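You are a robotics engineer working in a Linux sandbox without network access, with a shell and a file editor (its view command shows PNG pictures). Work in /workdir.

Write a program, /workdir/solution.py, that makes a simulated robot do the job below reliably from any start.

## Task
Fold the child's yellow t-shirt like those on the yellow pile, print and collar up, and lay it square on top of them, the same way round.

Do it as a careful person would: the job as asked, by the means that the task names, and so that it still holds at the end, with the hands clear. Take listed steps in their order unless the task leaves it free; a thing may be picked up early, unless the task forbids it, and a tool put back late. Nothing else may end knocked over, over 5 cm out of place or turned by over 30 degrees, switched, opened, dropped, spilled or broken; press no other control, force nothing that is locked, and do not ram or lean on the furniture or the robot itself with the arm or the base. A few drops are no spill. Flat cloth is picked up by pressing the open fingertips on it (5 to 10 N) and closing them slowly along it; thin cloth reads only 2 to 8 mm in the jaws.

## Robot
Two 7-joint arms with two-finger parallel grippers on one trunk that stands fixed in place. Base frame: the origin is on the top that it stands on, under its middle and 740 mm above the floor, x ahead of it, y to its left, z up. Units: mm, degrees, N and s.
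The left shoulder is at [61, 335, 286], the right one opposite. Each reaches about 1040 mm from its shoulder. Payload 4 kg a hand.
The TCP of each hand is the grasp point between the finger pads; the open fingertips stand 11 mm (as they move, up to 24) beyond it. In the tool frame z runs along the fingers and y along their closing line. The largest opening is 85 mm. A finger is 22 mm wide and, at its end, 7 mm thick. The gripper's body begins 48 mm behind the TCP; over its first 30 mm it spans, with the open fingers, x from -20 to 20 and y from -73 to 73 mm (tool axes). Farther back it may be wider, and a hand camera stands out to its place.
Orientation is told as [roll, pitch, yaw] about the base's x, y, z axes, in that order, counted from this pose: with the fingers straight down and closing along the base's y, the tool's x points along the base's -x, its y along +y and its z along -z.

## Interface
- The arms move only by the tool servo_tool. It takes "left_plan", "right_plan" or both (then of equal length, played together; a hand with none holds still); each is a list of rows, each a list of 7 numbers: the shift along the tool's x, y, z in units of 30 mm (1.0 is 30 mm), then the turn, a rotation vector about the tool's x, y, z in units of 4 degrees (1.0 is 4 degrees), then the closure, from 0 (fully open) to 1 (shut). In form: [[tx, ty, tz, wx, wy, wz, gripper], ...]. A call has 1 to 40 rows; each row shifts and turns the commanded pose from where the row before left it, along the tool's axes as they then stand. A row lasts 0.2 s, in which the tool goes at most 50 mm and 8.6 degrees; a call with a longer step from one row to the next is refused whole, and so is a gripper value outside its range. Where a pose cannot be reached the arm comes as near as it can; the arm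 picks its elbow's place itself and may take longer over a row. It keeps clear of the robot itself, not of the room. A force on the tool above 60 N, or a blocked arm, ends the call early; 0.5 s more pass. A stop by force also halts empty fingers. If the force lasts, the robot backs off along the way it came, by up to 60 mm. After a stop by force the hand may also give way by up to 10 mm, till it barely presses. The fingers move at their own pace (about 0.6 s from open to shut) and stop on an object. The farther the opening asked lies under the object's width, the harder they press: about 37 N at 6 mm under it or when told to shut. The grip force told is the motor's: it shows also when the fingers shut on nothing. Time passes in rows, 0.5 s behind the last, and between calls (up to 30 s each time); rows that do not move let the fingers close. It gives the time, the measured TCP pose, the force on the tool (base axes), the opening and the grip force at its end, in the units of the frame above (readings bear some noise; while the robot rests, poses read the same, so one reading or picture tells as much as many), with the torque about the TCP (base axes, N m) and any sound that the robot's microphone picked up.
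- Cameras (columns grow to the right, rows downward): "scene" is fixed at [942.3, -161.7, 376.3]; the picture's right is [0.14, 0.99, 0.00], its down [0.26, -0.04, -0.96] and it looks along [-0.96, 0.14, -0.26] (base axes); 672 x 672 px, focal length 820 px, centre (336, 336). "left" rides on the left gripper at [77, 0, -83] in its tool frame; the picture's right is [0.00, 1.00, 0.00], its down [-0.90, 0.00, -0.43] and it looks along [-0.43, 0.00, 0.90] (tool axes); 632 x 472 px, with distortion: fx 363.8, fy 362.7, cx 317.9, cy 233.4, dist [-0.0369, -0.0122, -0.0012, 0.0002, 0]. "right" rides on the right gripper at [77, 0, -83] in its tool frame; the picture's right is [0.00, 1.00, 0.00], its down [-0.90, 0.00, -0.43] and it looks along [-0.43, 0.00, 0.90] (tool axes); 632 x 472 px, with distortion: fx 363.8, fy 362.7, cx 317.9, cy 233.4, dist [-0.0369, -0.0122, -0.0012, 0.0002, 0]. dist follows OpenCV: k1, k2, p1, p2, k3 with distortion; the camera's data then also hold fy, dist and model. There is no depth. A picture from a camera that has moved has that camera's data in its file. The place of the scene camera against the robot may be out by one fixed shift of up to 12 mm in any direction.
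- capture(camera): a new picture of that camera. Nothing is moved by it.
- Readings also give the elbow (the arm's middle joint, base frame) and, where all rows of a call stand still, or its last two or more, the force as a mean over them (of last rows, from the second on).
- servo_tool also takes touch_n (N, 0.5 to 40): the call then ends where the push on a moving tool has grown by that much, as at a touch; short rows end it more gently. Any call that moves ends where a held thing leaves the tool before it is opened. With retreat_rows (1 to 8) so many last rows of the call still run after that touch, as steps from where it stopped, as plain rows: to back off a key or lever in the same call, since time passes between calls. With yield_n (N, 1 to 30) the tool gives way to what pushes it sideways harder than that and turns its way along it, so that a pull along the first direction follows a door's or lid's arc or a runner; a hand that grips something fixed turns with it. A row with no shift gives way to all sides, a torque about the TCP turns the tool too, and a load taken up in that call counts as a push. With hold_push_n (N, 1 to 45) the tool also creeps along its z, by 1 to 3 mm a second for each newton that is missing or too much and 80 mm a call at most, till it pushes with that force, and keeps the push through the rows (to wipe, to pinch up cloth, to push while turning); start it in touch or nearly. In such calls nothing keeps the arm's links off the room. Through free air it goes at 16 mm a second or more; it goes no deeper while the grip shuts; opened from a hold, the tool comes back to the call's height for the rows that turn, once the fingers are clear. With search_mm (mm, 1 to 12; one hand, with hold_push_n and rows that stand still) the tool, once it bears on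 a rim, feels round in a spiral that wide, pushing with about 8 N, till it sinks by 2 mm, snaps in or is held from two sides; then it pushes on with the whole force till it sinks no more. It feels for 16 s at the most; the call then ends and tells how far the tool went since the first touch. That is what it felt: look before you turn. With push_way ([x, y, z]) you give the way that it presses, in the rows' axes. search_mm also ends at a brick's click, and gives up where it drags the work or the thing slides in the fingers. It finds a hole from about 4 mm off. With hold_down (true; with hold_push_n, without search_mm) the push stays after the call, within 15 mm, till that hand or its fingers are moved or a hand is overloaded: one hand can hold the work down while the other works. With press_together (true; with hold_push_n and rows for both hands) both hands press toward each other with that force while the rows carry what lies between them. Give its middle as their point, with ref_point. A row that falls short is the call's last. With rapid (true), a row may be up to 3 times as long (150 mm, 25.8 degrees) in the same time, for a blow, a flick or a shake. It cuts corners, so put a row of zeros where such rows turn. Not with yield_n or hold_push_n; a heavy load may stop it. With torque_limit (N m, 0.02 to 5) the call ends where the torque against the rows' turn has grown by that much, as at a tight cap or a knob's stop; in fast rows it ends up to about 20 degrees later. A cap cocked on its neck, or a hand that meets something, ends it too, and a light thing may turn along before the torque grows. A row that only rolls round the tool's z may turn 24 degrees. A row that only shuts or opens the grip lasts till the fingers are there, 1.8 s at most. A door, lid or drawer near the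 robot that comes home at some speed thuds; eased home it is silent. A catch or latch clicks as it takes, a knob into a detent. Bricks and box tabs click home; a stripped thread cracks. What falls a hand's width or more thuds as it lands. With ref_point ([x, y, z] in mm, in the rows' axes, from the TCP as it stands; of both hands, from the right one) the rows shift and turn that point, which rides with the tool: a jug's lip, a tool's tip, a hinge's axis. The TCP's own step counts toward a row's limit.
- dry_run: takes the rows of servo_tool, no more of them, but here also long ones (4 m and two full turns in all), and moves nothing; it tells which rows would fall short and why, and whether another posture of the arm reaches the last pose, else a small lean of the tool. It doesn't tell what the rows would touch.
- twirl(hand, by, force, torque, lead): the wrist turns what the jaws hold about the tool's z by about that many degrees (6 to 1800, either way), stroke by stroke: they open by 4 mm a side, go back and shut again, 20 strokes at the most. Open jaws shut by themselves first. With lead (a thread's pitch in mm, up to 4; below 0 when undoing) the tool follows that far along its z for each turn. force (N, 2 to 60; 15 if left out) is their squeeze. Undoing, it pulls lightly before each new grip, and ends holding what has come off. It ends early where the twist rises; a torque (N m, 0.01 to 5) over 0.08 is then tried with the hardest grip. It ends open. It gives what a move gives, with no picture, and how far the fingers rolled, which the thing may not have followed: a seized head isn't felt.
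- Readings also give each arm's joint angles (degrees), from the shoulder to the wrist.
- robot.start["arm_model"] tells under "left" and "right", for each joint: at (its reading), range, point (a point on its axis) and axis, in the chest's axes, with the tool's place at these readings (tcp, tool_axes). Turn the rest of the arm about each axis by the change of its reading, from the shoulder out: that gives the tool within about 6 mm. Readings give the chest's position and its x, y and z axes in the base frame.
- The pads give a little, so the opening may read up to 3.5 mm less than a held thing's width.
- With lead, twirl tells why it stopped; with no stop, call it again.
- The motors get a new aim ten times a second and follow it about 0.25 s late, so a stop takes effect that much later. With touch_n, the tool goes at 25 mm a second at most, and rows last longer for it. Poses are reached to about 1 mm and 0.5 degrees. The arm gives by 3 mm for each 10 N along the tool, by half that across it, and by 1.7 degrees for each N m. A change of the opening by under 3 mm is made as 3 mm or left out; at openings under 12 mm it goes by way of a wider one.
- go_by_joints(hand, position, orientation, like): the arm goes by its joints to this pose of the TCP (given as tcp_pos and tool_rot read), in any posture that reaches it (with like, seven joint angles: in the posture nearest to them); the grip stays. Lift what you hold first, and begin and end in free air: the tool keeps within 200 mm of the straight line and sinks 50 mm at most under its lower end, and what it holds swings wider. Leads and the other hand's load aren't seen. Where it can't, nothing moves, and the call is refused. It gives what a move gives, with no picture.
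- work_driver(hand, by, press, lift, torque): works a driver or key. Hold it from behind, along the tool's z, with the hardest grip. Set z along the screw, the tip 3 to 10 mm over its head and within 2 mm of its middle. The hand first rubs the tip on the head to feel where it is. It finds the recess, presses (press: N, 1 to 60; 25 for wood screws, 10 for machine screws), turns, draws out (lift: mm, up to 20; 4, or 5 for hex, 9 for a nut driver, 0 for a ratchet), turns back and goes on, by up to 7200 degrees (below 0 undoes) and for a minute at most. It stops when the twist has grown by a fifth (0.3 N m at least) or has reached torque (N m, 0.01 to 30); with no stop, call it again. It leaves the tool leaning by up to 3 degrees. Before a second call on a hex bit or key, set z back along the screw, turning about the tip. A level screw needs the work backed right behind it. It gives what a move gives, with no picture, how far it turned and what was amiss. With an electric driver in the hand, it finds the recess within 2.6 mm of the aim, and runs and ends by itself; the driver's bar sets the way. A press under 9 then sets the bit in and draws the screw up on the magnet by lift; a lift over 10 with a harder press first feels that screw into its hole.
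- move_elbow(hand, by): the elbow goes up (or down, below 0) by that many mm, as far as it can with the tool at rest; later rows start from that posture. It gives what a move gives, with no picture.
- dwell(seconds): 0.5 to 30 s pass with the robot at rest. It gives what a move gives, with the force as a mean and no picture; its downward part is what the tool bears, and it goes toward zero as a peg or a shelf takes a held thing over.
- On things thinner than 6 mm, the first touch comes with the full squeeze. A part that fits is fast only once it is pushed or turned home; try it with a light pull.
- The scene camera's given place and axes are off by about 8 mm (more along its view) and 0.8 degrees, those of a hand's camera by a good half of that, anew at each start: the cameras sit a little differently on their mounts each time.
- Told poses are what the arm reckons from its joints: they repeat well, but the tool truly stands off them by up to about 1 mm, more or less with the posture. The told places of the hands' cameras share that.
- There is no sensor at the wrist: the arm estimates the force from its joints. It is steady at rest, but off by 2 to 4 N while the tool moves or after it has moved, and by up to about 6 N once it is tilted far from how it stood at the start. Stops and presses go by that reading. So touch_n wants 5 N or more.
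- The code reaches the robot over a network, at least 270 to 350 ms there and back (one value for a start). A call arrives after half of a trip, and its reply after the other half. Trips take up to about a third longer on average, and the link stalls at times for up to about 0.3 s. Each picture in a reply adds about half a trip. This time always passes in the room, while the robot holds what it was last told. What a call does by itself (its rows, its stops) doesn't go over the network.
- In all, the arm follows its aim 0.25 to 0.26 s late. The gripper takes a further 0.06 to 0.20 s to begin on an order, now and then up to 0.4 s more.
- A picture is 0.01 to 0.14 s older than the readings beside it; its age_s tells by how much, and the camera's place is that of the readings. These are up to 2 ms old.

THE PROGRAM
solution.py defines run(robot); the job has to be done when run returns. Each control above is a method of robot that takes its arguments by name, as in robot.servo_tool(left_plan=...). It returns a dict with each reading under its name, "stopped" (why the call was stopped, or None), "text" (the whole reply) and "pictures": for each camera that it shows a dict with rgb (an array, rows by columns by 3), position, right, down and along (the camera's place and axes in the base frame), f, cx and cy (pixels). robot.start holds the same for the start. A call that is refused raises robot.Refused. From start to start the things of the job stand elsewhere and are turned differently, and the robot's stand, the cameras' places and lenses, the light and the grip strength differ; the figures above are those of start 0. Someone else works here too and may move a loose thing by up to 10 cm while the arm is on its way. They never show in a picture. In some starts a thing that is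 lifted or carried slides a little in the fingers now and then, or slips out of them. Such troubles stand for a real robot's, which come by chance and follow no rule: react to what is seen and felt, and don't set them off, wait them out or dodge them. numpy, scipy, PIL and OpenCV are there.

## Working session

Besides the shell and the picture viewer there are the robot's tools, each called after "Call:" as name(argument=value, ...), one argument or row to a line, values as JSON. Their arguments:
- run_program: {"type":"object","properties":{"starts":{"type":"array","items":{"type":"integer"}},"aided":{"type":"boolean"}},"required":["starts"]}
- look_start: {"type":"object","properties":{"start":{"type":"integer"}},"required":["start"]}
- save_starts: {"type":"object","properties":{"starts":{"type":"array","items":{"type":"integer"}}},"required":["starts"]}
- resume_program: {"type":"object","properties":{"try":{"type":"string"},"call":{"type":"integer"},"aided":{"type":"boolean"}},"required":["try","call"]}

Start 0 reads:
t: 0.0
left_tcp_pos: [451.5, 89.3, 294.8]
left_tool_rot: [0.0, 0.0, 0.0]
left_wrist_force: [0.0, 0.0, 0.0]
left_torque: [0.0, 0.0, 0.0]
left_gripper_width: 85.1
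left_grip_force: 0.2
left_joint angles: [14.0, 23.9, -26.5, 81.2, 10.7, 77.5, 139.0]
left_elbow: [224.0, 295.2, 672.2]
right_tcp_pos: [479.0, -256.0, 256.3]
right_tool_rot: [0.0, 0.0, 0.0]
right_wrist_force: [0.0, 0.0, 0.0]
right_torque: [0.0, 0.0, 0.0]
right_gripper_width: 85.1
right_grip_force: 0.0
right_joint angles: [-25.6, 27.5, -53.2, 92.3, 22.9, 71.9, 148.3]
right_elbow: [227.9, -419.1, 661.0]
chest position: [-0.1, 0.3, 285.7]
chest axes: [[1.0, 0.0, 0.0], [0.0, 1.0, 0.0], [0.0, 0.0, 1.0]]
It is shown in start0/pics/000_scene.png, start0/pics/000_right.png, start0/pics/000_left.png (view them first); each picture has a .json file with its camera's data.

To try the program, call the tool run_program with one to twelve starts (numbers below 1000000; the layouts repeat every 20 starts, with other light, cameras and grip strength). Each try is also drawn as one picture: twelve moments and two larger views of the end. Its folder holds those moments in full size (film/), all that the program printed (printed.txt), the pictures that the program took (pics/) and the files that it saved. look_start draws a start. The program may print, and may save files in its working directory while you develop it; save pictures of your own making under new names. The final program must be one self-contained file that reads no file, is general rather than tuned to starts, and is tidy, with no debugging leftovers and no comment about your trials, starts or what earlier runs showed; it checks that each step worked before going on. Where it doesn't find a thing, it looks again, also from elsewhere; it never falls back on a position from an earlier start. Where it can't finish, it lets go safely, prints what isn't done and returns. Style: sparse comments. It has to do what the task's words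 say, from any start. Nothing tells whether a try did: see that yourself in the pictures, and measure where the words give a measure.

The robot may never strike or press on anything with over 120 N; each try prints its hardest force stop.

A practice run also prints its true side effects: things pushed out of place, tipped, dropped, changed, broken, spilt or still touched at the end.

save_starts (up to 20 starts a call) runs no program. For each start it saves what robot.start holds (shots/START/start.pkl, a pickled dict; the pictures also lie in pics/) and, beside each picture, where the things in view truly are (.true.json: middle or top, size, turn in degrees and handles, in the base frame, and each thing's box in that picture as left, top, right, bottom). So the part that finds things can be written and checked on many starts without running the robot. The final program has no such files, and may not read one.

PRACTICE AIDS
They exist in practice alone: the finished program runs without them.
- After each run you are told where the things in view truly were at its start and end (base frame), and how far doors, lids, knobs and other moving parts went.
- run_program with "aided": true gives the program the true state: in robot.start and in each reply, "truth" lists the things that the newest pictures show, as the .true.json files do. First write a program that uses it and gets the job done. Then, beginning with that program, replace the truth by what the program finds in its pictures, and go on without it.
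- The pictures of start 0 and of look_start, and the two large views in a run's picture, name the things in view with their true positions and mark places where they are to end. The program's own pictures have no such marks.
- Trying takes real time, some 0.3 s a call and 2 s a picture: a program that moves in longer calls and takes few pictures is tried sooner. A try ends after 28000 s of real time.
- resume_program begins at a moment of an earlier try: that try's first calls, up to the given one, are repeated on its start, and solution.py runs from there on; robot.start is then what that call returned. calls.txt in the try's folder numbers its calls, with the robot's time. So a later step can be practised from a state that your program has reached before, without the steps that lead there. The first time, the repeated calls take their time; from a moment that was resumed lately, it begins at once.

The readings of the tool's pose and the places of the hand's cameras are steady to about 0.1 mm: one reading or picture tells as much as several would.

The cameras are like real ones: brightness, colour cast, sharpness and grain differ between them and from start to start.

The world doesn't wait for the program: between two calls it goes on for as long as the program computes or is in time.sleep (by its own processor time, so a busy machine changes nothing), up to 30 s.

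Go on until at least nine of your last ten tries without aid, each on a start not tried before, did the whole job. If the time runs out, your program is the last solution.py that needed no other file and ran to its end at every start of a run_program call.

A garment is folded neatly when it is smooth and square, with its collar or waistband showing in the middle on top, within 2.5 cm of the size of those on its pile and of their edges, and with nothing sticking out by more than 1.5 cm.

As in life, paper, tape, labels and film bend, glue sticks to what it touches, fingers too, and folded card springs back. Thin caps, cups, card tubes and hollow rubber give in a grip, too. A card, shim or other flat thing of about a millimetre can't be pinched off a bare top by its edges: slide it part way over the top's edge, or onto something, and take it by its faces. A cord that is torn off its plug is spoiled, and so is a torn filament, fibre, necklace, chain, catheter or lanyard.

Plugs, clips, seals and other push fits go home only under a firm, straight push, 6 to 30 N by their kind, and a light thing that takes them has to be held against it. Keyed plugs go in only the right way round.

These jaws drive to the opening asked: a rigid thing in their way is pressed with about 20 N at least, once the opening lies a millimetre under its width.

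```bash
cd /workdir; ls -laR . | head -50; cat start0/pics/*.json; nproc; free -g; python3 -V
```

```text
.:
total 16
drwxr-xr-x  4 agent agent 4096 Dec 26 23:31 .
drwxr-xr-x 22 root  root  4096 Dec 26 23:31 ..
drwxr-xr-x  2 agent agent 4096 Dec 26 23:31 pics
drwxr-xr-x  3 agent agent 4096 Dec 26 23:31 start0

./pics:
total 8
drwxr-xr-x 2 agent agent 4096 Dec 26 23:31 .
drwxr-xr-x 4 agent agent 4096 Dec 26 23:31 ..

./start0:
total 12
drwxr-xr-x 3 agent agent 4096 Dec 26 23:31 .
drwxr-xr-x 4 agent agent 4096 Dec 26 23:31 ..
drwxr-xr-x 2 agent agent 4096 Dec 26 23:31 pics

./start0/pics:
total 1588
drwxr-xr-x 2 agent agent   4096 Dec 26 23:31 .
drwxr-xr-x 3 agent agent   4096 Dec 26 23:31 ..
-rw-r--r-- 1 agent agent    270 Jan  1  1970 000_left.json
-rw-r--r-- 1 agent agent 456629 Jan  1  1970 000_left.png
-rw-r--r-- 1 agent agent    272 Jan  1  1970 000_right.json
-rw-r--r-- 1 agent agent 368882 Jan  1  1970 000_right.png
-rw-r--r-- 1 agent agent    193 Jan  1  1970 000_scene.json
-rw-r--r-- 1 agent agent 770496 Jan  1  1970 000_scene.png
{"position": [373.7, 88.2, 377.6], "right": [0.001, 1.0, 0.0009], "down": [0.9026, -0.0013, 0.4305], "along": [0.4305, 0.0003, -0.9026], "f": 363.8, "cx": 317.9, "cy": 233.4, "fy": 362.7, "dist": [-0.0369, -0.0122, -0.0012, 0.0002, 0], "model": "radial", "age_s": 0.026}{"position": [402.1, -255.7, 340.0], "right": [0.0009, 1.0, 0.0002], "down": [0.9023, -0.0009, 0.431], "along": [0.431, -0.0002, -0.9023], "f": 363.8, "cx": 317.9, "cy": 233.4, "fy": 362.7, "dist": [-0.0369, -0.0122, -0.0012, 0.0002, 0], "model": "radial", "age_s": 0.035}{"position": [942.3, -161.7, 376.3], "right": [0.1399, 0.9902, 0.0], "down": [0.2602, -0.0368, -0.9649], "along": [-0.9554, 0.135, -0.2628], "f": 819.6, "cx": 336.0, "cy": 336.0, "age_s": 0.03}2
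               total        used        free      shared  buff/cache   available
Mem:               3           0           3           0           0           3
Swap:              0           0           0
Python 3.13.15
```

View /workdir/start0/pics/000_scene.png

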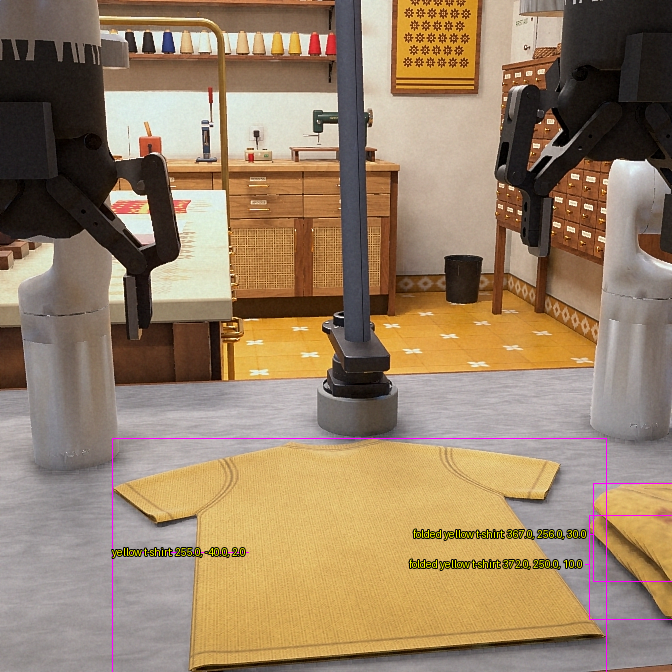

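View /workdir/start0/pics/000_left.png

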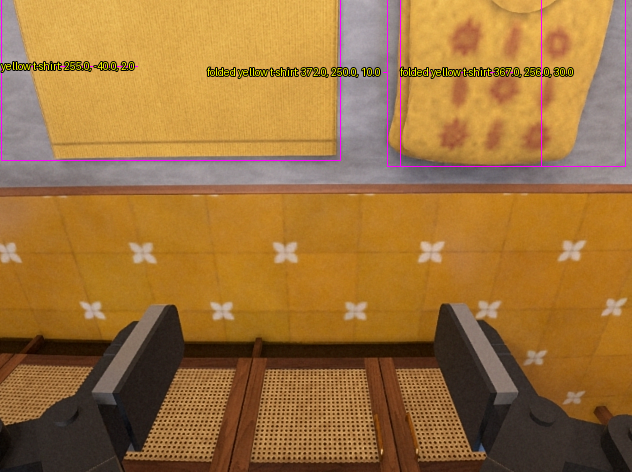

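View /workdir/start0/pics/000_right.png

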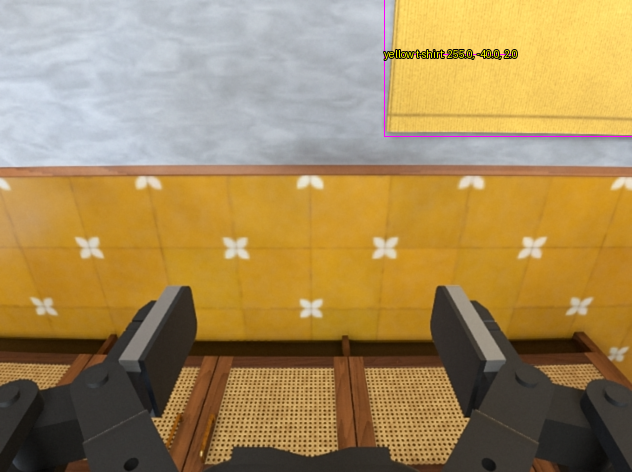

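Call:
save_starts(
  starts=[0,1,2,3,4,5,6,7,8,9,10,11,12,13,14,15,16,17,18,19],
)

```text
shots/0: start.pkl, pics/000_scene.true.json, pics/000_right.true.json, pics/000_left.true.json
shots/1: start.pkl, pics/000_scene.true.json, pics/000_right.true.json, pics/000_left.true.json
shots/2: start.pkl, pics/000_scene.true.json, pics/000_right.true.json, pics/000_left.true.json
shots/3: start.pkl, pics/000_scene.true.json, pics/000_right.true.json, pics/000_left.true.json
shots/4: start.pkl, pics/000_scene.true.json, pics/000_right.true.json, pics/000_left.true.json
shots/5: start.pkl, pics/000_scene.true.json, pics/000_right.true.json, pics/000_left.true.json
shots/6: start.pkl, pics/000_scene.true.json, pics/000_right.true.json, pics/000_left.true.json
shots/7: start.pkl, pics/000_scene.true.json, pics/000_right.true.json, pics/000_left.true.json
shots/8: start.pkl, pics/000_scene.true.json, pics/000_right.true.json, pics/000_left.true.json
shots/9: start.pkl, pics/000_scene.true.json, pics/000_right.true.json, pics/000_left.true.json
shots/10: start.pkl, pics/000_scene.true.json, pics/000_right.true.json, pics/000_left.true.json
shots/11: start.pkl, pics/000_scene.true.json, pics/000_right.true.json, pics/000_left.true.json
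shots/12: start.pkl, pics/000_scene.true.json, pics/000_right.true.json, pics/000_left.true.json
shots/13: start.pkl, pics/000_scene.true.json, pics/000_right.true.json, pics/000_left.true.json
shots/14: start.pkl, pics/000_scene.true.json, pics/000_right.true.json, pics/000_left.true.json
shots/15: start.pkl, pics/000_scene.true.json, pics/000_right.true.json, pics/000_left.true.json
shots/16: start.pkl, pics/000_scene.true.json, pics/000_right.true.json, pics/000_left.true.json
shots/17: start.pkl, pics/000_scene.true.json, pics/000_right.true.json, pics/000_left.true.json
shots/18: start.pkl, pics/000_scene.true.json, pics/000_right.true.json, pics/000_left.true.json
shots/19: start.pkl, pics/000_scene.true.json, pics/000_right.true.json, pics/000_left.true.json
```

Call:
look_start(
  start=1,
)

```text
t: 0.0
left_tcp_pos: [397.9, 231.4, 335.9]
left_tool_rot: [0.0, 0.1, 0.0]
left_wrist_force: [0.0, 0.0, 0.0]
left_torque: [0.0, 0.0, 0.0]
left_gripper_width: 85.1
left_grip_force: 0.0
left_joint angles: [-41.9, 33.6, -95.6, 93.3, 33.3, 90.4, 125.4]
left_elbow: [221.0, 491.1, 640.0]
right_tcp_pos: [444.9, -116.4, 331.2]
right_tool_rot: [0.0, 0.0, 0.0]
right_wrist_force: [0.0, 0.0, 0.0]
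right_torque: [0.0, 0.0, 0.0]
right_gripper_width: 85.1
right_grip_force: 0.2
right_joint angles: [9.5, 20.3, -28.5, 79.7, 9.6, 82.4, 142.2]
right_elbow: [202.0, -312.1, 681.0]
chest position: [-0.0, -0.1, 285.7]
chest axes: [[1.0, 0.0, 0.0], [0.0, 1.0, 0.0], [0.0, 0.0, 1.0]]
pictures: runs/002_start1/pics/000_scene.png, runs/002_start1/pics/000_right.png, runs/002_start1/pics/000_left.png
```

```bash
cd /workdir; ls shots/0 shots/0/pics; cat shots/0/pics/*.true.json; python3 -c "
import pickle
d=pickle.load(open('shots/0/start.pkl','rb'))
for k,v in d.items():
    if k=='pictures':
        for c,p in v.items(): print(c,{a:(b if a!='rgb' else b.shape) for a,b in p.items()})
    else: print(k,repr(v))
"
python3 -c "
import json,glob
for s in range(20):
    seen={}
    for f in glob.glob(f'shots/{s}/pics/*.true.json'):
        j=json.load(open(f))
        for t in (j if isinstance(j,list) else j.get('things',j)):
            t=dict(t); t.pop('box',None); seen[json.dumps(t)]=1
    print(s); [print('  ',k) for k in seen]
"
```

```text
shots/0:
pics
start.pkl

shots/0/pics:
000_left.json
000_left.png
000_left.true.json
000_right.json
000_right.png
000_right.true.json
000_scene.json
000_scene.png
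000_scene.true.json
{"time_s": 0.0, "things": [{"name": "yellow t-shirt", "centre": [255.0, -40.0, 2.0], "corners": [[460.0, 111.0, 2.0], [154.0, 190.0, 3.0], [154.0, -270.0, 3.0], [460.0, -191.0, 3.0]], "top_z": 8.0, "own_corners": [[460.0, 111.0, 2.0], [460.0, -191.0, 3.0], [154.0, -270.0, 3.0], [154.0, 190.0, 3.0]], "lies_open": 1.0, "neck": [75.0, -40.0, 2.0], "box": [1, -22, 340, 160]}, {"name": "folded yellow t-shirt", "centre": [367.0, 256.0, 30.0], "size": [180.0, 199.0, 20.0], "yaw": 89.0, "tilt": 0, "foot_top_z": [20.0, 41.0], "box": [400, -21, 625, 166]}, {"name": "folded yellow t-shirt", "centre": [372.0, 250.0, 10.0], "size": [180.0, 199.0, 20.0], "yaw": 86.0, "tilt": 0, "foot_top_z": [0.0, 20.0], "box": [387, -22, 541, 166]}]}{"time_s": 0.0, "things": [{"name": "yellow t-shirt", "centre": [255.0, -40.0, 2.0], "corners": [[460.0, 111.0, 2.0], [154.0, 190.0, 3.0], [154.0, -270.0, 3.0], [460.0, -191.0, 3.0]], "top_z": 8.0, "own_corners": [[460.0, 111.0, 2.0], [460.0, -191.0, 3.0], [154.0, -270.0, 3.0], [154.0, 190.0, 3.0]], "lies_open": 1.0, "neck": [75.0, -40.0, 2.0], "box": [384, -22, 651, 136]}, {"name": "folded yellow t-shirt", "centre": [367.0, 256.0, 30.0], "size": [180.0, 199.0, 20.0], "yaw": 89.0, "tilt": 0, "foot_top_z": [20.0, 41.0]}, {"name": "folded yellow t-shirt", "centre": [372.0, 250.0, 10.0], "size": [180.0, 199.0, 20.0], "yaw": 86.0, "tilt": 0, "foot_top_z": [0.0, 20.0]}]}{"time_s": 0.0, "things": [{"name": "yellow t-shirt", "centre": [255.0, -40.0, 2.0], "corners": [[460.0, 111.0, 2.0], [154.0, 190.0, 3.0], [154.0, -270.0, 3.0], [460.0, -191.0, 3.0]], "top_z": 8.0, "own_corners": [[460.0, 111.0, 2.0], [460.0, -191.0, 3.0], [154.0, -270.0, 3.0], [154.0, 190.0, 3.0]], "lies_open": 1.0, "neck": [75.0, -40.0, 2.0], "box": [112, 438, 606, 672]},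 {"name": "folded yellow t-shirt", "centre": [367.0, 256.0, 30.0], "size": [180.0, 199.0, 20.0], "yaw": 89.0, "tilt": 0, "foot_top_z": [20.0, 41.0], "box": [593, 483, 672, 581]}, {"name": "folded yellow t-shirt", "centre": [372.0, 250.0, 10.0], "size": [180.0, 199.0, 20.0], "yaw": 86.0, "tilt": 0, "foot_top_z": [0.0, 20.0], "box": [589, 515, 672, 619]}]}stopped None
text 't: 0.0\nleft_tcp_pos: [451.5, 89.3, 294.8]\nleft_tool_rot: [0.0, 0.0, 0.0]\nleft_wrist_force: [0.0, 0.0, 0.0]\nleft_torque: [0.0, 0.0, 0.0]\nleft_gripper_width: 85.1\nleft_grip_force: 0.2\nleft_joint angles: [14.0, 23.9, -26.5, 81.2, 10.7, 77.5, 139.0]\nleft_elbow: [224.0, 295.2, 672.2]\nright_tcp_pos: [479.0, -256.0, 256.3]\nright_tool_rot: [0.0, 0.0, 0.0]\nright_wrist_force: [0.0, 0.0, 0.0]\nright_torque: [0.0, 0.0, 0.0]\nright_gripper_width: 85.1\nright_grip_force: 0.0\nright_joint angles: [-25.6, 27.5, -53.2, 92.3, 22.9, 71.9, 148.3]\nright_elbow: [227.9, -419.1, 661.0]\nchest position: [-0.1, 0.3, 285.7]\nchest axes: [[1.0, 0.0, 0.0], [0.0, 1.0, 0.0], [0.0, 0.0, 1.0]]'
t 0.0
left_tcp_pos [451.5, 89.3, 294.8]
left_tool_rot [0.0, 0.0, 0.0]
left_wrist_force [0.0, 0.0, 0.0]
left_torque [0.0, 0.0, 0.0]
left_gripper_width 85.1
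left_grip_force 0.2
left_joint angles [14.0, 23.9, -26.5, 81.2, 10.7, 77.5, 139.0]
left_elbow [224.0, 295.2, 672.2]
right_tcp_pos [479.0, -256.0, 256.3]
right_tool_rot [0.0, 0.0, 0.0]
right_wrist_force [0.0, 0.0, 0.0]
right_torque [0.0, 0.0, 0.0]
right_gripper_width 85.1
right_grip_force 0.0
right_joint angles [-25.6, 27.5, -53.2, 92.3, 22.9, 71.9, 148.3]
right_elbow [227.9, -419.1, 661.0]
chest position [-0.1, 0.3, 285.7]
chest axes [[1.0, 0.0, 0.0], [0.0, 1.0, 0.0], [0.0, 0.0, 1.0]]
scene {'position': array([ 942.3, -161.7,  376.3]), 'right': array([0.1399, 0.9902, 0.    ]), 'down': array([ 0.2602, -0.0368, -0.9649]), 'along': array([-0.9554,  0.135 , -0.2628]), 'f': 819.6, 'cx': 336.0, 'cy': 336.0, 'age_s': 0.03, 'rgb': (672, 672, 3)}
right {'position': array([ 402.1, -255.7,  340. ]), 'right': array([9.e-04, 1.e+00, 2.e-04]), 'down': array([ 9.023e-01, -9.000e-04,  4.310e-01]), 'along': array([ 4.310e-01, -2.000e-04, -9.023e-01]), 'f': 363.8, 'cx': 317.9, 'cy': 233.4, 'fy': 362.7, 'dist': array([-0.0369, -0.0122, -0.0012,  0.0002,  0.    ]), 'model': 'radial', 'age_s': 0.035, 'rgb': (472, 632, 3)}
left {'position': array([373.7,  88.2, 377.6]), 'right': array([1.e-03, 1.e+00, 9.e-04]), 'down': array([ 0.9026, -0.0013,  0.4305]), 'along': array([ 4.305e-01,  3.000e-04, -9.026e-01]), 'f': 363.8, 'cx': 317.9, 'cy': 233.4, 'fy': 362.7, 'dist': array([-0.0369, -0.0122, -0.0012,  0.0002,  0.    ]), 'model': 'radial', 'age_s': 0.026, 'rgb': (472, 632, 3)}
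arm_model {'left': {'at': [14.03, 23.86, -26.55, 81.22, 10.68, 77.46, 139.02], 'range': [[-175.0, 175.0], [-126.0, 126.0], [-175.0, 175.0], [2.0, 145.0], [-175.0, 175.0], [-117.0, 117.0], [-175.0, 175.0]], 'point': [[60.0, 330.0, -128.3], [61.3, 335.2, 0.0], [145.4, 320.8, 192.4], [224.1, 295.2, 386.0], [373.8, 157.1, 341.7], [451.8, 89.2, 318.6], [451.6, 89.2, 151.1]], 'axis': [[0.0, 0.0, -1.0], [0.2423, 0.9702, 0.0], [0.3925, -0.098, 0.9145], [0.6133, 0.7689, -0.1808], [0.7373, -0.6394, -0.2181], [0.6552, 0.7554, 0.0001], [-0.0008, 0.0008, -1.0]], 'slides': [False, False, False, False, False, False, False], 'tcp': [451.5, 89.3, 9.1], 'tool_axes': [[-1.0, -0.0007, 0.0008], [-0.0007, 1.0, 0.0008], [-0.0008, 0.0008, -1.0]]}, 'right': {'at': [-25.59, 27.51, -53.22, 92.28, 22.89, 71.86, 148.26], 'range': [[-175.0, 175.0], [-126.0, 126.0], [-175.0, 175.0], [2.0, 145.0], [-175.0, 175.0], [-117.0, 117.0], [-175.0, 175.0]], 'point': [[60.0, -330.0, -128.3], [57.7, -334.8, 0.0], [142.6, -382.6, 186.6], [227.8, -419.1, 375.6], [393.7, -309.4, 313.0], [479.2, -256.3, 280.0], [479.0, -256.1, 112.5]], 'axis': [[0.0, 0.0, 1.0], [0.432, 0.9019, 0.0], [-0.4166, 0.1995, -0.8869], [-0.382, 0.8469, 0.3699], [-0.8078, -0.5005, 0.3116], [-0.5266, 0.8501, 0.0003], [0.0003, -0.0002, 1.0]], 'slides': [False, False, False, False, False, False, False], 'tcp': [479.0, -256.1, -29.5], 'tool_axes': [[-1.0, -0.0006, 0.0003], [-0.0006, 1.0, 0.0002], [-0.0003, 0.0002, -1.0]]}}
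0
   {"name": "yellow t-shirt", "centre": [255.0, -40.0, 2.0], "corners": [[460.0, 111.0, 2.0], [154.0, 190.0, 3.0], [154.0, -270.0, 3.0], [460.0, -191.0, 3.0]], "top_z": 8.0, "own_corners": [[460.0, 111.0, 2.0], [460.0, -191.0, 3.0], [154.0, -270.0, 3.0], [154.0, 190.0, 3.0]], "lies_open": 1.0, "neck": [75.0, -40.0, 2.0]}
   {"name": "folded yellow t-shirt", "centre": [367.0, 256.0, 30.0], "size": [180.0, 199.0, 20.0], "yaw": 89.0, "tilt": 0, "foot_top_z": [20.0, 41.0]}
   {"name": "folded yellow t-shirt", "centre": [372.0, 250.0, 10.0], "size": [180.0, 199.0, 20.0], "yaw": 86.0, "tilt": 0, "foot_top_z": [0.0, 20.0]}
1
   {"name": "yellow t-shirt", "centre": [315.0, -4.0, 2.0], "corners": [[518.0, 150.0, 2.0], [210.0, 224.0, 3.0], [218.0, -236.0, 3.0], [523.0, -151.0, 3.0]], "top_z": 8.0, "own_corners": [[518.0, 150.0, 2.0], [523.0, -151.0, 3.0], [218.0, -236.0, 3.0], [210.0, 224.0, 3.0]], "lies_open": 1.0, "neck": [135.0, -7.0, 2.0]}
   {"name": "folded yellow t-shirt", "centre": [305.0, 425.0, 30.0], "size": [180.0, 199.0, 20.0], "yaw": 76.0, "tilt": 0, "foot_top_z": [20.0, 41.0]}
   {"name": "folded yellow t-shirt", "centre": [310.0, 418.0, 10.0], "size": [180.0, 199.0, 20.0], "yaw": 73.0, "tilt": 0, "foot_top_z": [0.0, 20.0]}
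2
   {"name": "yellow t-shirt", "centre": [255.0, 10.0, 2.0], "corners": [[460.0, 161.0, 2.0], [154.0, 240.0, 3.0], [154.0, -220.0, 3.0], [460.0, -141.0, 3.0]], "top_z": 8.0, "own_corners": [[460.0, 161.0, 2.0], [460.0, -141.0, 3.0], [154.0, -220.0, 3.0], [154.0, 240.0, 3.0]], "lies_open": 1.0, "neck": [75.0, 10.0, 2.0]}
   {"name": "folded yellow t-shirt", "centre": [357.0, 339.0, 30.0], "size": [180.0, 199.0, 20.0], "yaw": 88.0, "tilt": 0, "foot_top_z": [20.0, 41.0]}
   {"name": "folded yellow t-shirt", "centre": [363.0, 333.0, 10.0], "size": [180.0, 199.0, 20.0], "yaw": 85.0, "tilt": 0, "foot_top_z": [0.0, 20.0]}
3
   {"name": "yellow t-shirt", "centre": [255.0, 10.0, 2.0], "corners": [[460.0, 161.0, 2.0], [154.0, 240.0, 3.0], [154.0, -220.0, 3.0], [460.0, -141.0, 3.0]], "top_z": 8.0, "own_corners": [[460.0, 161.0, 2.0], [460.0, -141.0, 3.0], [154.0, -220.0, 3.0], [154.0, 240.0, 3.0]], "lies_open": 1.0, "neck": [75.0, 10.0, 2.0]}
   {"name": "folded yellow t-shirt", "centre": [282.0, 363.0, 30.0], "size": [180.0, 199.0, 20.0], "yaw": 103.0, "tilt": 0, "foot_top_z": [20.0, 41.0]}
   {"name": "folded yellow t-shirt", "centre": [289.0, 359.0, 10.0], "size": [180.0, 199.0, 20.0], "yaw": 100.0, "tilt": 0, "foot_top_z": [0.0, 20.0]}
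4
   {"name": "yellow t-shirt", "centre": [255.0, 10.0, 2.0], "corners": [[460.0, 161.0, 2.0], [154.0, 240.0, 3.0], [154.0, -220.0, 3.0], [460.0, -141.0, 3.0]], "top_z": 8.0, "own_corners": [[460.0, 161.0, 2.0], [460.0, -141.0, 3.0], [154.0, -220.0, 3.0], [154.0, 240.0, 3.0]], "lies_open": 1.0, "neck": [75.0, 10.0, 2.0]}
   {"name": "folded yellow t-shirt", "centre": [361.0, 334.0, 30.0], "size": [180.0, 199.0, 20.0], "yaw": 98.0, "tilt": 0, "foot_top_z": [20.0, 41.0]}
   {"name": "folded yellow t-shirt", "centre": [368.0, 329.0, 10.0], "size": [180.0, 199.0, 20.0], "yaw": 96.0, "tilt": 0, "foot_top_z": [0.0, 20.0]}
5
   {"name": "yellow t-shirt", "centre": [255.0, 10.0, 2.0], "corners": [[460.0, 161.0, 2.0], [154.0, 240.0, 3.0], [154.0, -220.0, 3.0], [460.0, -141.0, 3.0]], "top_z": 8.0, "own_corners": [[460.0, 161.0, 2.0], [460.0, -141.0, 3.0], [154.0, -220.0, 3.0], [154.0, 240.0, 3.0]], "lies_open": 1.0, "neck": [75.0, 10.0, 2.0]}
   {"name": "folded yellow t-shirt", "centre": [283.0, 353.0, 30.0], "size": [180.0, 199.0, 20.0], "yaw": 100.0, "tilt": 0, "foot_top_z": [20.0, 41.0]}
   {"name": "folded yellow t-shirt", "centre": [290.0, 349.0, 10.0], "size": [180.0, 199.0, 20.0], "yaw": 97.0, "tilt": 0, "foot_top_z": [0.0, 20.0]}
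   {"name": "indigo packet", "centre": [265.0, -510.0, 11.0], "size": [70.0, 50.0, 22.0], "yaw": 98.0, "tilt": 0, "foot_top_z": [0.0, 22.0]}
6
   {"name": "yellow t-shirt", "centre": [319.0, -50.0, 2.0], "corners": [[234.0, 187.0, 3.0], [203.0, -272.0, 3.0], [513.0, -214.0, 3.0], [534.0, 87.0, 2.0]], "top_z": 8.0, "own_corners": [[534.0, 87.0, 2.0], [513.0, -214.0, 3.0], [203.0, -272.0, 3.0], [234.0, 187.0, 3.0]], "lies_open": 1.0, "neck": [140.0, -37.0, 2.0]}
   {"name": "folded yellow t-shirt", "centre": [394.0, 356.0, 30.0], "size": [180.0, 199.0, 20.0], "yaw": 68.0, "tilt": 0, "foot_top_z": [20.0, 41.0]}
   {"name": "folded yellow t-shirt", "centre": [398.0, 349.0, 10.0], "size": [180.0, 199.0, 20.0], "yaw": 66.0, "tilt": 0, "foot_top_z": [0.0, 20.0]}
7
   {"name": "yellow t-shirt", "centre": [340.0, 2.0, 2.0], "corners": [[546.0, 151.0, 2.0], [241.0, 233.0, 3.0], [237.0, -227.0, 3.0], [544.0, -150.0, 3.0]], "top_z": 8.0, "own_corners": [[546.0, 151.0, 2.0], [544.0, -150.0, 3.0], [237.0, -227.0, 3.0], [241.0, 233.0, 3.0]], "lies_open": 1.0, "neck": [160.0, 4.0, 2.0]}
   {"name": "folded yellow t-shirt", "centre": [416.0, 368.0, 30.0], "size": [180.0, 199.0, 20.0], "yaw": 99.0, "tilt": 0, "foot_top_z": [20.0, 41.0]}
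   {"name": "folded yellow t-shirt", "centre": [423.0, 364.0, 10.0], "size": [180.0, 199.0, 20.0], "yaw": 97.0, "tilt": 0, "foot_top_z": [0.0, 20.0]}
8
   {"name": "yellow t-shirt", "centre": [305.0, 10.0, 2.0], "corners": [[510.0, 161.0, 2.0], [204.0, 240.0, 3.0], [204.0, -220.0, 3.0], [510.0, -141.0, 3.0]], "top_z": 8.0, "own_corners": [[510.0, 161.0, 2.0], [510.0, -141.0, 3.0], [204.0, -220.0, 3.0], [204.0, 240.0, 3.0]], "lies_open": 1.0, "neck": [125.0, 10.0, 2.0]}
   {"name": "folded yellow t-shirt", "centre": [419.0, 268.0, 30.0], "size": [180.0, 199.0, 20.0], "yaw": 90.0, "tilt": 0, "foot_top_z": [20.0, 41.0]}
   {"name": "folded yellow t-shirt", "centre": [425.0, 262.0, 10.0], "size": [180.0, 199.0, 20.0], "yaw": 87.0, "tilt": 0, "foot_top_z": [0.0, 20.0]}
9
   {"name": "yellow t-shirt", "centre": [255.0, 10.0, 2.0], "corners": [[460.0, 161.0, 2.0], [154.0, 240.0, 3.0], [154.0, -220.0, 3.0], [460.0, -141.0, 3.0]], "top_z": 8.0, "own_corners": [[460.0, 161.0, 2.0], [460.0, -141.0, 3.0], [154.0, -220.0, 3.0], [154.0, 240.0, 3.0]], "lies_open": 1.0, "neck": [75.0, 10.0, 2.0]}
   {"name": "folded yellow t-shirt", "centre": [359.0, 349.0, 30.0], "size": [180.0, 199.0, 20.0], "yaw": 102.0, "tilt": 0, "foot_top_z": [20.0, 41.0]}
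   {"name": "folded yellow t-shirt", "centre": [367.0, 344.0, 10.0], "size": [180.0, 199.0, 20.0], "yaw": 99.0, "tilt": 0, "foot_top_z": [0.0, 20.0]}
10
   {"name": "yellow t-shirt", "centre": [255.0, 60.0, 2.0], "corners": [[460.0, 211.0, 2.0], [154.0, 290.0, 3.0], [154.0, -170.0, 3.0], [460.0, -91.0, 3.0]], "top_z": 8.0, "own_corners": [[460.0, 211.0, 2.0], [460.0, -91.0, 3.0], [154.0, -170.0, 3.0], [154.0, 290.0, 3.0]], "lies_open": 1.0, "neck": [75.0, 60.0, 2.0]}
   {"name": "folded yellow t-shirt", "centre": [304.0, 421.0, 30.0], "size": [180.0, 199.0, 20.0], "yaw": 74.0, "tilt": 0, "foot_top_z": [20.0, 41.0]}
   {"name": "folded yellow t-shirt", "centre": [308.0, 414.0, 10.0], "size": [180.0, 199.0, 20.0], "yaw": 71.0, "tilt": 0, "foot_top_z": [0.0, 20.0]}
11
   {"name": "yellow t-shirt", "centre": [255.0, 110.0, 2.0], "corners": [[460.0, 261.0, 2.0], [154.0, 340.0, 3.0], [154.0, -120.0, 3.0], [460.0, -41.0, 3.0]], "top_z": 8.0, "own_corners": [[460.0, 261.0, 2.0], [460.0, -41.0, 3.0], [154.0, -120.0, 3.0], [154.0, 340.0, 3.0]], "lies_open": 1.0, "neck": [75.0, 110.0, 2.0]}
   {"name": "folded yellow t-shirt", "centre": [351.0, 400.0, 30.0], "size": [180.0, 199.0, 20.0], "yaw": 93.0, "tilt": 0, "foot_top_z": [20.0, 41.0]}
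   {"name": "folded yellow t-shirt", "centre": [357.0, 394.0, 10.0], "size": [180.0, 199.0, 20.0], "yaw": 90.0, "tilt": 0, "foot_top_z": [0.0, 20.0]}
12
   {"name": "yellow t-shirt", "centre": [269.0, -92.0, 2.0], "corners": [[176.0, 142.0, 3.0], [160.0, -318.0, 3.0], [469.0, -249.0, 3.0], [479.0, 52.0, 2.0]], "top_z": 8.0, "own_corners": [[479.0, 52.0, 2.0], [469.0, -249.0, 3.0], [160.0, -318.0, 3.0], [176.0, 142.0, 3.0]], "lies_open": 1.0, "neck": [89.0, -86.0, 2.0]}
   {"name": "folded yellow t-shirt", "centre": [358.0, 305.0, 30.0], "size": [180.0, 199.0, 20.0], "yaw": 85.0, "tilt": 0, "foot_top_z": [20.0, 41.0]}
   {"name": "folded yellow t-shirt", "centre": [364.0, 299.0, 10.0], "size": [180.0, 199.0, 20.0], "yaw": 83.0, "tilt": 0, "foot_top_z": [0.0, 20.0]}
   {"name": "indigo packet", "centre": [315.0, -560.0, 11.0], "size": [70.0, 50.0, 22.0], "yaw": 98.0, "tilt": 0, "foot_top_z": [0.0, 22.0]}
13
   {"name": "yellow t-shirt", "centre": [305.0, 10.0, 2.0], "corners": [[510.0, 161.0, 2.0], [204.0, 240.0, 3.0], [204.0, -220.0, 3.0], [510.0, -141.0, 3.0]], "top_z": 8.0, "own_corners": [[510.0, 161.0, 2.0], [510.0, -141.0, 3.0], [204.0, -220.0, 3.0], [204.0, 240.0, 3.0]], "lies_open": 1.0, "neck": [125.0, 10.0, 2.0]}
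   {"name": "folded yellow t-shirt", "centre": [395.0, 359.0, 30.0], "size": [180.0, 199.0, 20.0], "yaw": 73.0, "tilt": 0, "foot_top_z": [20.0, 41.0]}
   {"name": "folded yellow t-shirt", "centre": [399.0, 352.0, 10.0], "size": [180.0, 199.0, 20.0], "yaw": 71.0, "tilt": 0, "foot_top_z": [0.0, 20.0]}
14
   {"name": "yellow t-shirt", "centre": [305.0, 10.0, 2.0], "corners": [[510.0, 161.0, 2.0], [204.0, 240.0, 3.0], [204.0, -220.0, 3.0], [510.0, -141.0, 3.0]], "top_z": 8.0, "own_corners": [[510.0, 161.0, 2.0], [510.0, -141.0, 3.0], [204.0, -220.0, 3.0], [204.0, 240.0, 3.0]], "lies_open": 1.0, "neck": [125.0, 10.0, 2.0]}
   {"name": "folded yellow t-shirt", "centre": [410.0, 355.0, 30.0], "size": [180.0, 199.0, 20.0], "yaw": 104.0, "tilt": 0, "foot_top_z": [20.0, 41.0]}
   {"name": "folded yellow t-shirt", "centre": [417.0, 351.0, 10.0], "size": [180.0, 199.0, 20.0], "yaw": 101.0, "tilt": 0, "foot_top_z": [0.0, 20.0]}
15
   {"name": "yellow t-shirt", "centre": [255.0, 10.0, 2.0], "corners": [[460.0, 161.0, 2.0], [154.0, 240.0, 3.0], [154.0, -220.0, 3.0], [460.0, -141.0, 3.0]], "top_z": 8.0, "own_corners": [[460.0, 161.0, 2.0], [460.0, -141.0, 3.0], [154.0, -220.0, 3.0], [154.0, 240.0, 3.0]], "lies_open": 1.0, "neck": [75.0, 10.0, 2.0]}
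   {"name": "folded yellow t-shirt", "centre": [363.0, 282.0, 30.0], "size": [180.0, 199.0, 20.0], "yaw": 100.0, "tilt": 0, "foot_top_z": [20.0, 41.0]}
   {"name": "folded yellow t-shirt", "centre": [370.0, 277.0, 10.0], "size": [180.0, 199.0, 20.0], "yaw": 98.0, "tilt": 0, "foot_top_z": [0.0, 20.0]}
16
   {"name": "yellow t-shirt", "centre": [305.0, 60.0, 2.0], "corners": [[510.0, 211.0, 2.0], [204.0, 290.0, 3.0], [204.0, -170.0, 3.0], [510.0, -91.0, 3.0]], "top_z": 8.0, "own_corners": [[510.0, 211.0, 2.0], [510.0, -91.0, 3.0], [204.0, -170.0, 3.0], [204.0, 290.0, 3.0]], "lies_open": 1.0, "neck": [125.0, 60.0, 2.0]}
   {"name": "folded yellow t-shirt", "centre": [379.0, 393.0, 30.0], "size": [180.0, 199.0, 20.0], "yaw": 86.0, "tilt": 0, "foot_top_z": [20.0, 41.0]}
   {"name": "folded yellow t-shirt", "centre": [385.0, 387.0, 10.0], "size": [180.0, 199.0, 20.0], "yaw": 84.0, "tilt": 0, "foot_top_z": [0.0, 20.0]}
17
   {"name": "yellow t-shirt", "centre": [255.0, 10.0, 2.0], "corners": [[460.0, 161.0, 2.0], [154.0, 240.0, 3.0], [154.0, -220.0, 3.0], [460.0, -141.0, 3.0]], "top_z": 8.0, "own_corners": [[460.0, 161.0, 2.0], [460.0, -141.0, 3.0], [154.0, -220.0, 3.0], [154.0, 240.0, 3.0]], "lies_open": 1.0, "neck": [75.0, 10.0, 2.0]}
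   {"name": "folded yellow t-shirt", "centre": [364.0, 332.0, 30.0], "size": [180.0, 199.0, 20.0], "yaw": 86.0, "tilt": 0, "foot_top_z": [20.0, 41.0]}
   {"name": "folded yellow t-shirt", "centre": [369.0, 326.0, 10.0], "size": [180.0, 199.0, 20.0], "yaw": 83.0, "tilt": 0, "foot_top_z": [0.0, 20.0]}
18
   {"name": "yellow t-shirt", "centre": [305.0, -90.0, 2.0], "corners": [[510.0, 61.0, 2.0], [204.0, 140.0, 3.0], [204.0, -320.0, 3.0], [510.0, -241.0, 3.0]], "top_z": 8.0, "own_corners": [[510.0, 61.0, 2.0], [510.0, -241.0, 3.0], [204.0, -320.0, 3.0], [204.0, 140.0, 3.0]], "lies_open": 1.0, "neck": [125.0, -90.0, 2.0]}
   {"name": "folded yellow t-shirt", "centre": [417.0, 229.0, 30.0], "size": [180.0, 199.0, 20.0], "yaw": 97.0, "tilt": 0, "foot_top_z": [20.0, 41.0]}
   {"name": "folded yellow t-shirt", "centre": [423.0, 225.0, 10.0], "size": [180.0, 199.0, 20.0], "yaw": 94.0, "tilt": 0, "foot_top_z": [0.0, 20.0]}
   {"name": "brown mailer right inner wall", "centre": [388.0, -723.0, 2.0], "handles": [[388.0, -699.0, 2.0]], "moves": "turns", "axis": [1.0, 0.0, 0.0], "pivot": [388.0, -755.0, 2.0], "now": 0.0, "shut_open": [90.0, 0.0]}
   {"name": "brown mailer right wall top", "centre": [388.0, -758.0, 2.0], "moves": "turns", "axis": [1.0, 0.0, 0.0], "pivot": [388.0, -762.0, 2.0], "now": 0.0, "shut_open": [90.0, 0.0]}
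   {"name": "brown mailer right front ear", "centre": [476.0, -805.0, 2.0], "handles": [[472.0, -786.0, 2.0]], "moves": "turns", "axis": [1.0, 0.0, 0.0], "pivot": [478.0, -830.0, 2.0], "now": -0.0, "shut_open": [90.0, 0.0]}
19
   {"name": "yellow t-shirt", "centre": [255.0, -40.0, 2.0], "corners": [[460.0, 111.0, 2.0], [154.0, 190.0, 3.0], [154.0, -270.0, 3.0], [460.0, -191.0, 3.0]], "top_z": 8.0, "own_corners": [[460.0, 111.0, 2.0], [460.0, -191.0, 3.0], [154.0, -270.0, 3.0], [154.0, 190.0, 3.0]], "lies_open": 1.0, "neck": [75.0, -40.0, 2.0]}
   {"name": "folded yellow t-shirt", "centre": [342.0, 262.0, 30.0], "size": [180.0, 199.0, 20.0], "yaw": 99.0, "tilt": 0, "foot_top_z": [20.0, 41.0]}
   {"name": "folded yellow t-shirt", "centre": [349.0, 257.0, 10.0], "size": [180.0, 199.0, 20.0], "yaw": 97.0, "tilt": 0, "foot_top_z": [0.0, 20.0]}
```

```bash
cd /workdir; mkdir -p v; python3 -c "
from PIL import Image
import pickle
for g in range(2):
    W=Image.new('RGB',(5*400,2*400+2*300))
    for i in range(10):
        s=g*10+i
        d=pickle.load(open(f'shots/{s}/start.pkl','rb'))['pictures']
        x=(i%5)*400;y=(i//5)*700
        W.paste(Image.fromarray(d['scene']['rgb']).resize((400,400)),(x,y))
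        W.paste(Image.fromarray(d['right']['rgb']).resize((200,150)),(x,y+400))
        W.paste(Image.fromarray(d['left']['rgb']).resize((200,150)),(x+200,y+400))
    W.crop((0,0,2000,1260)).save(f'v/sheet{g}.jpg',quality=88)
"; pip list 2>/dev/null
```

```text
(no output)
```

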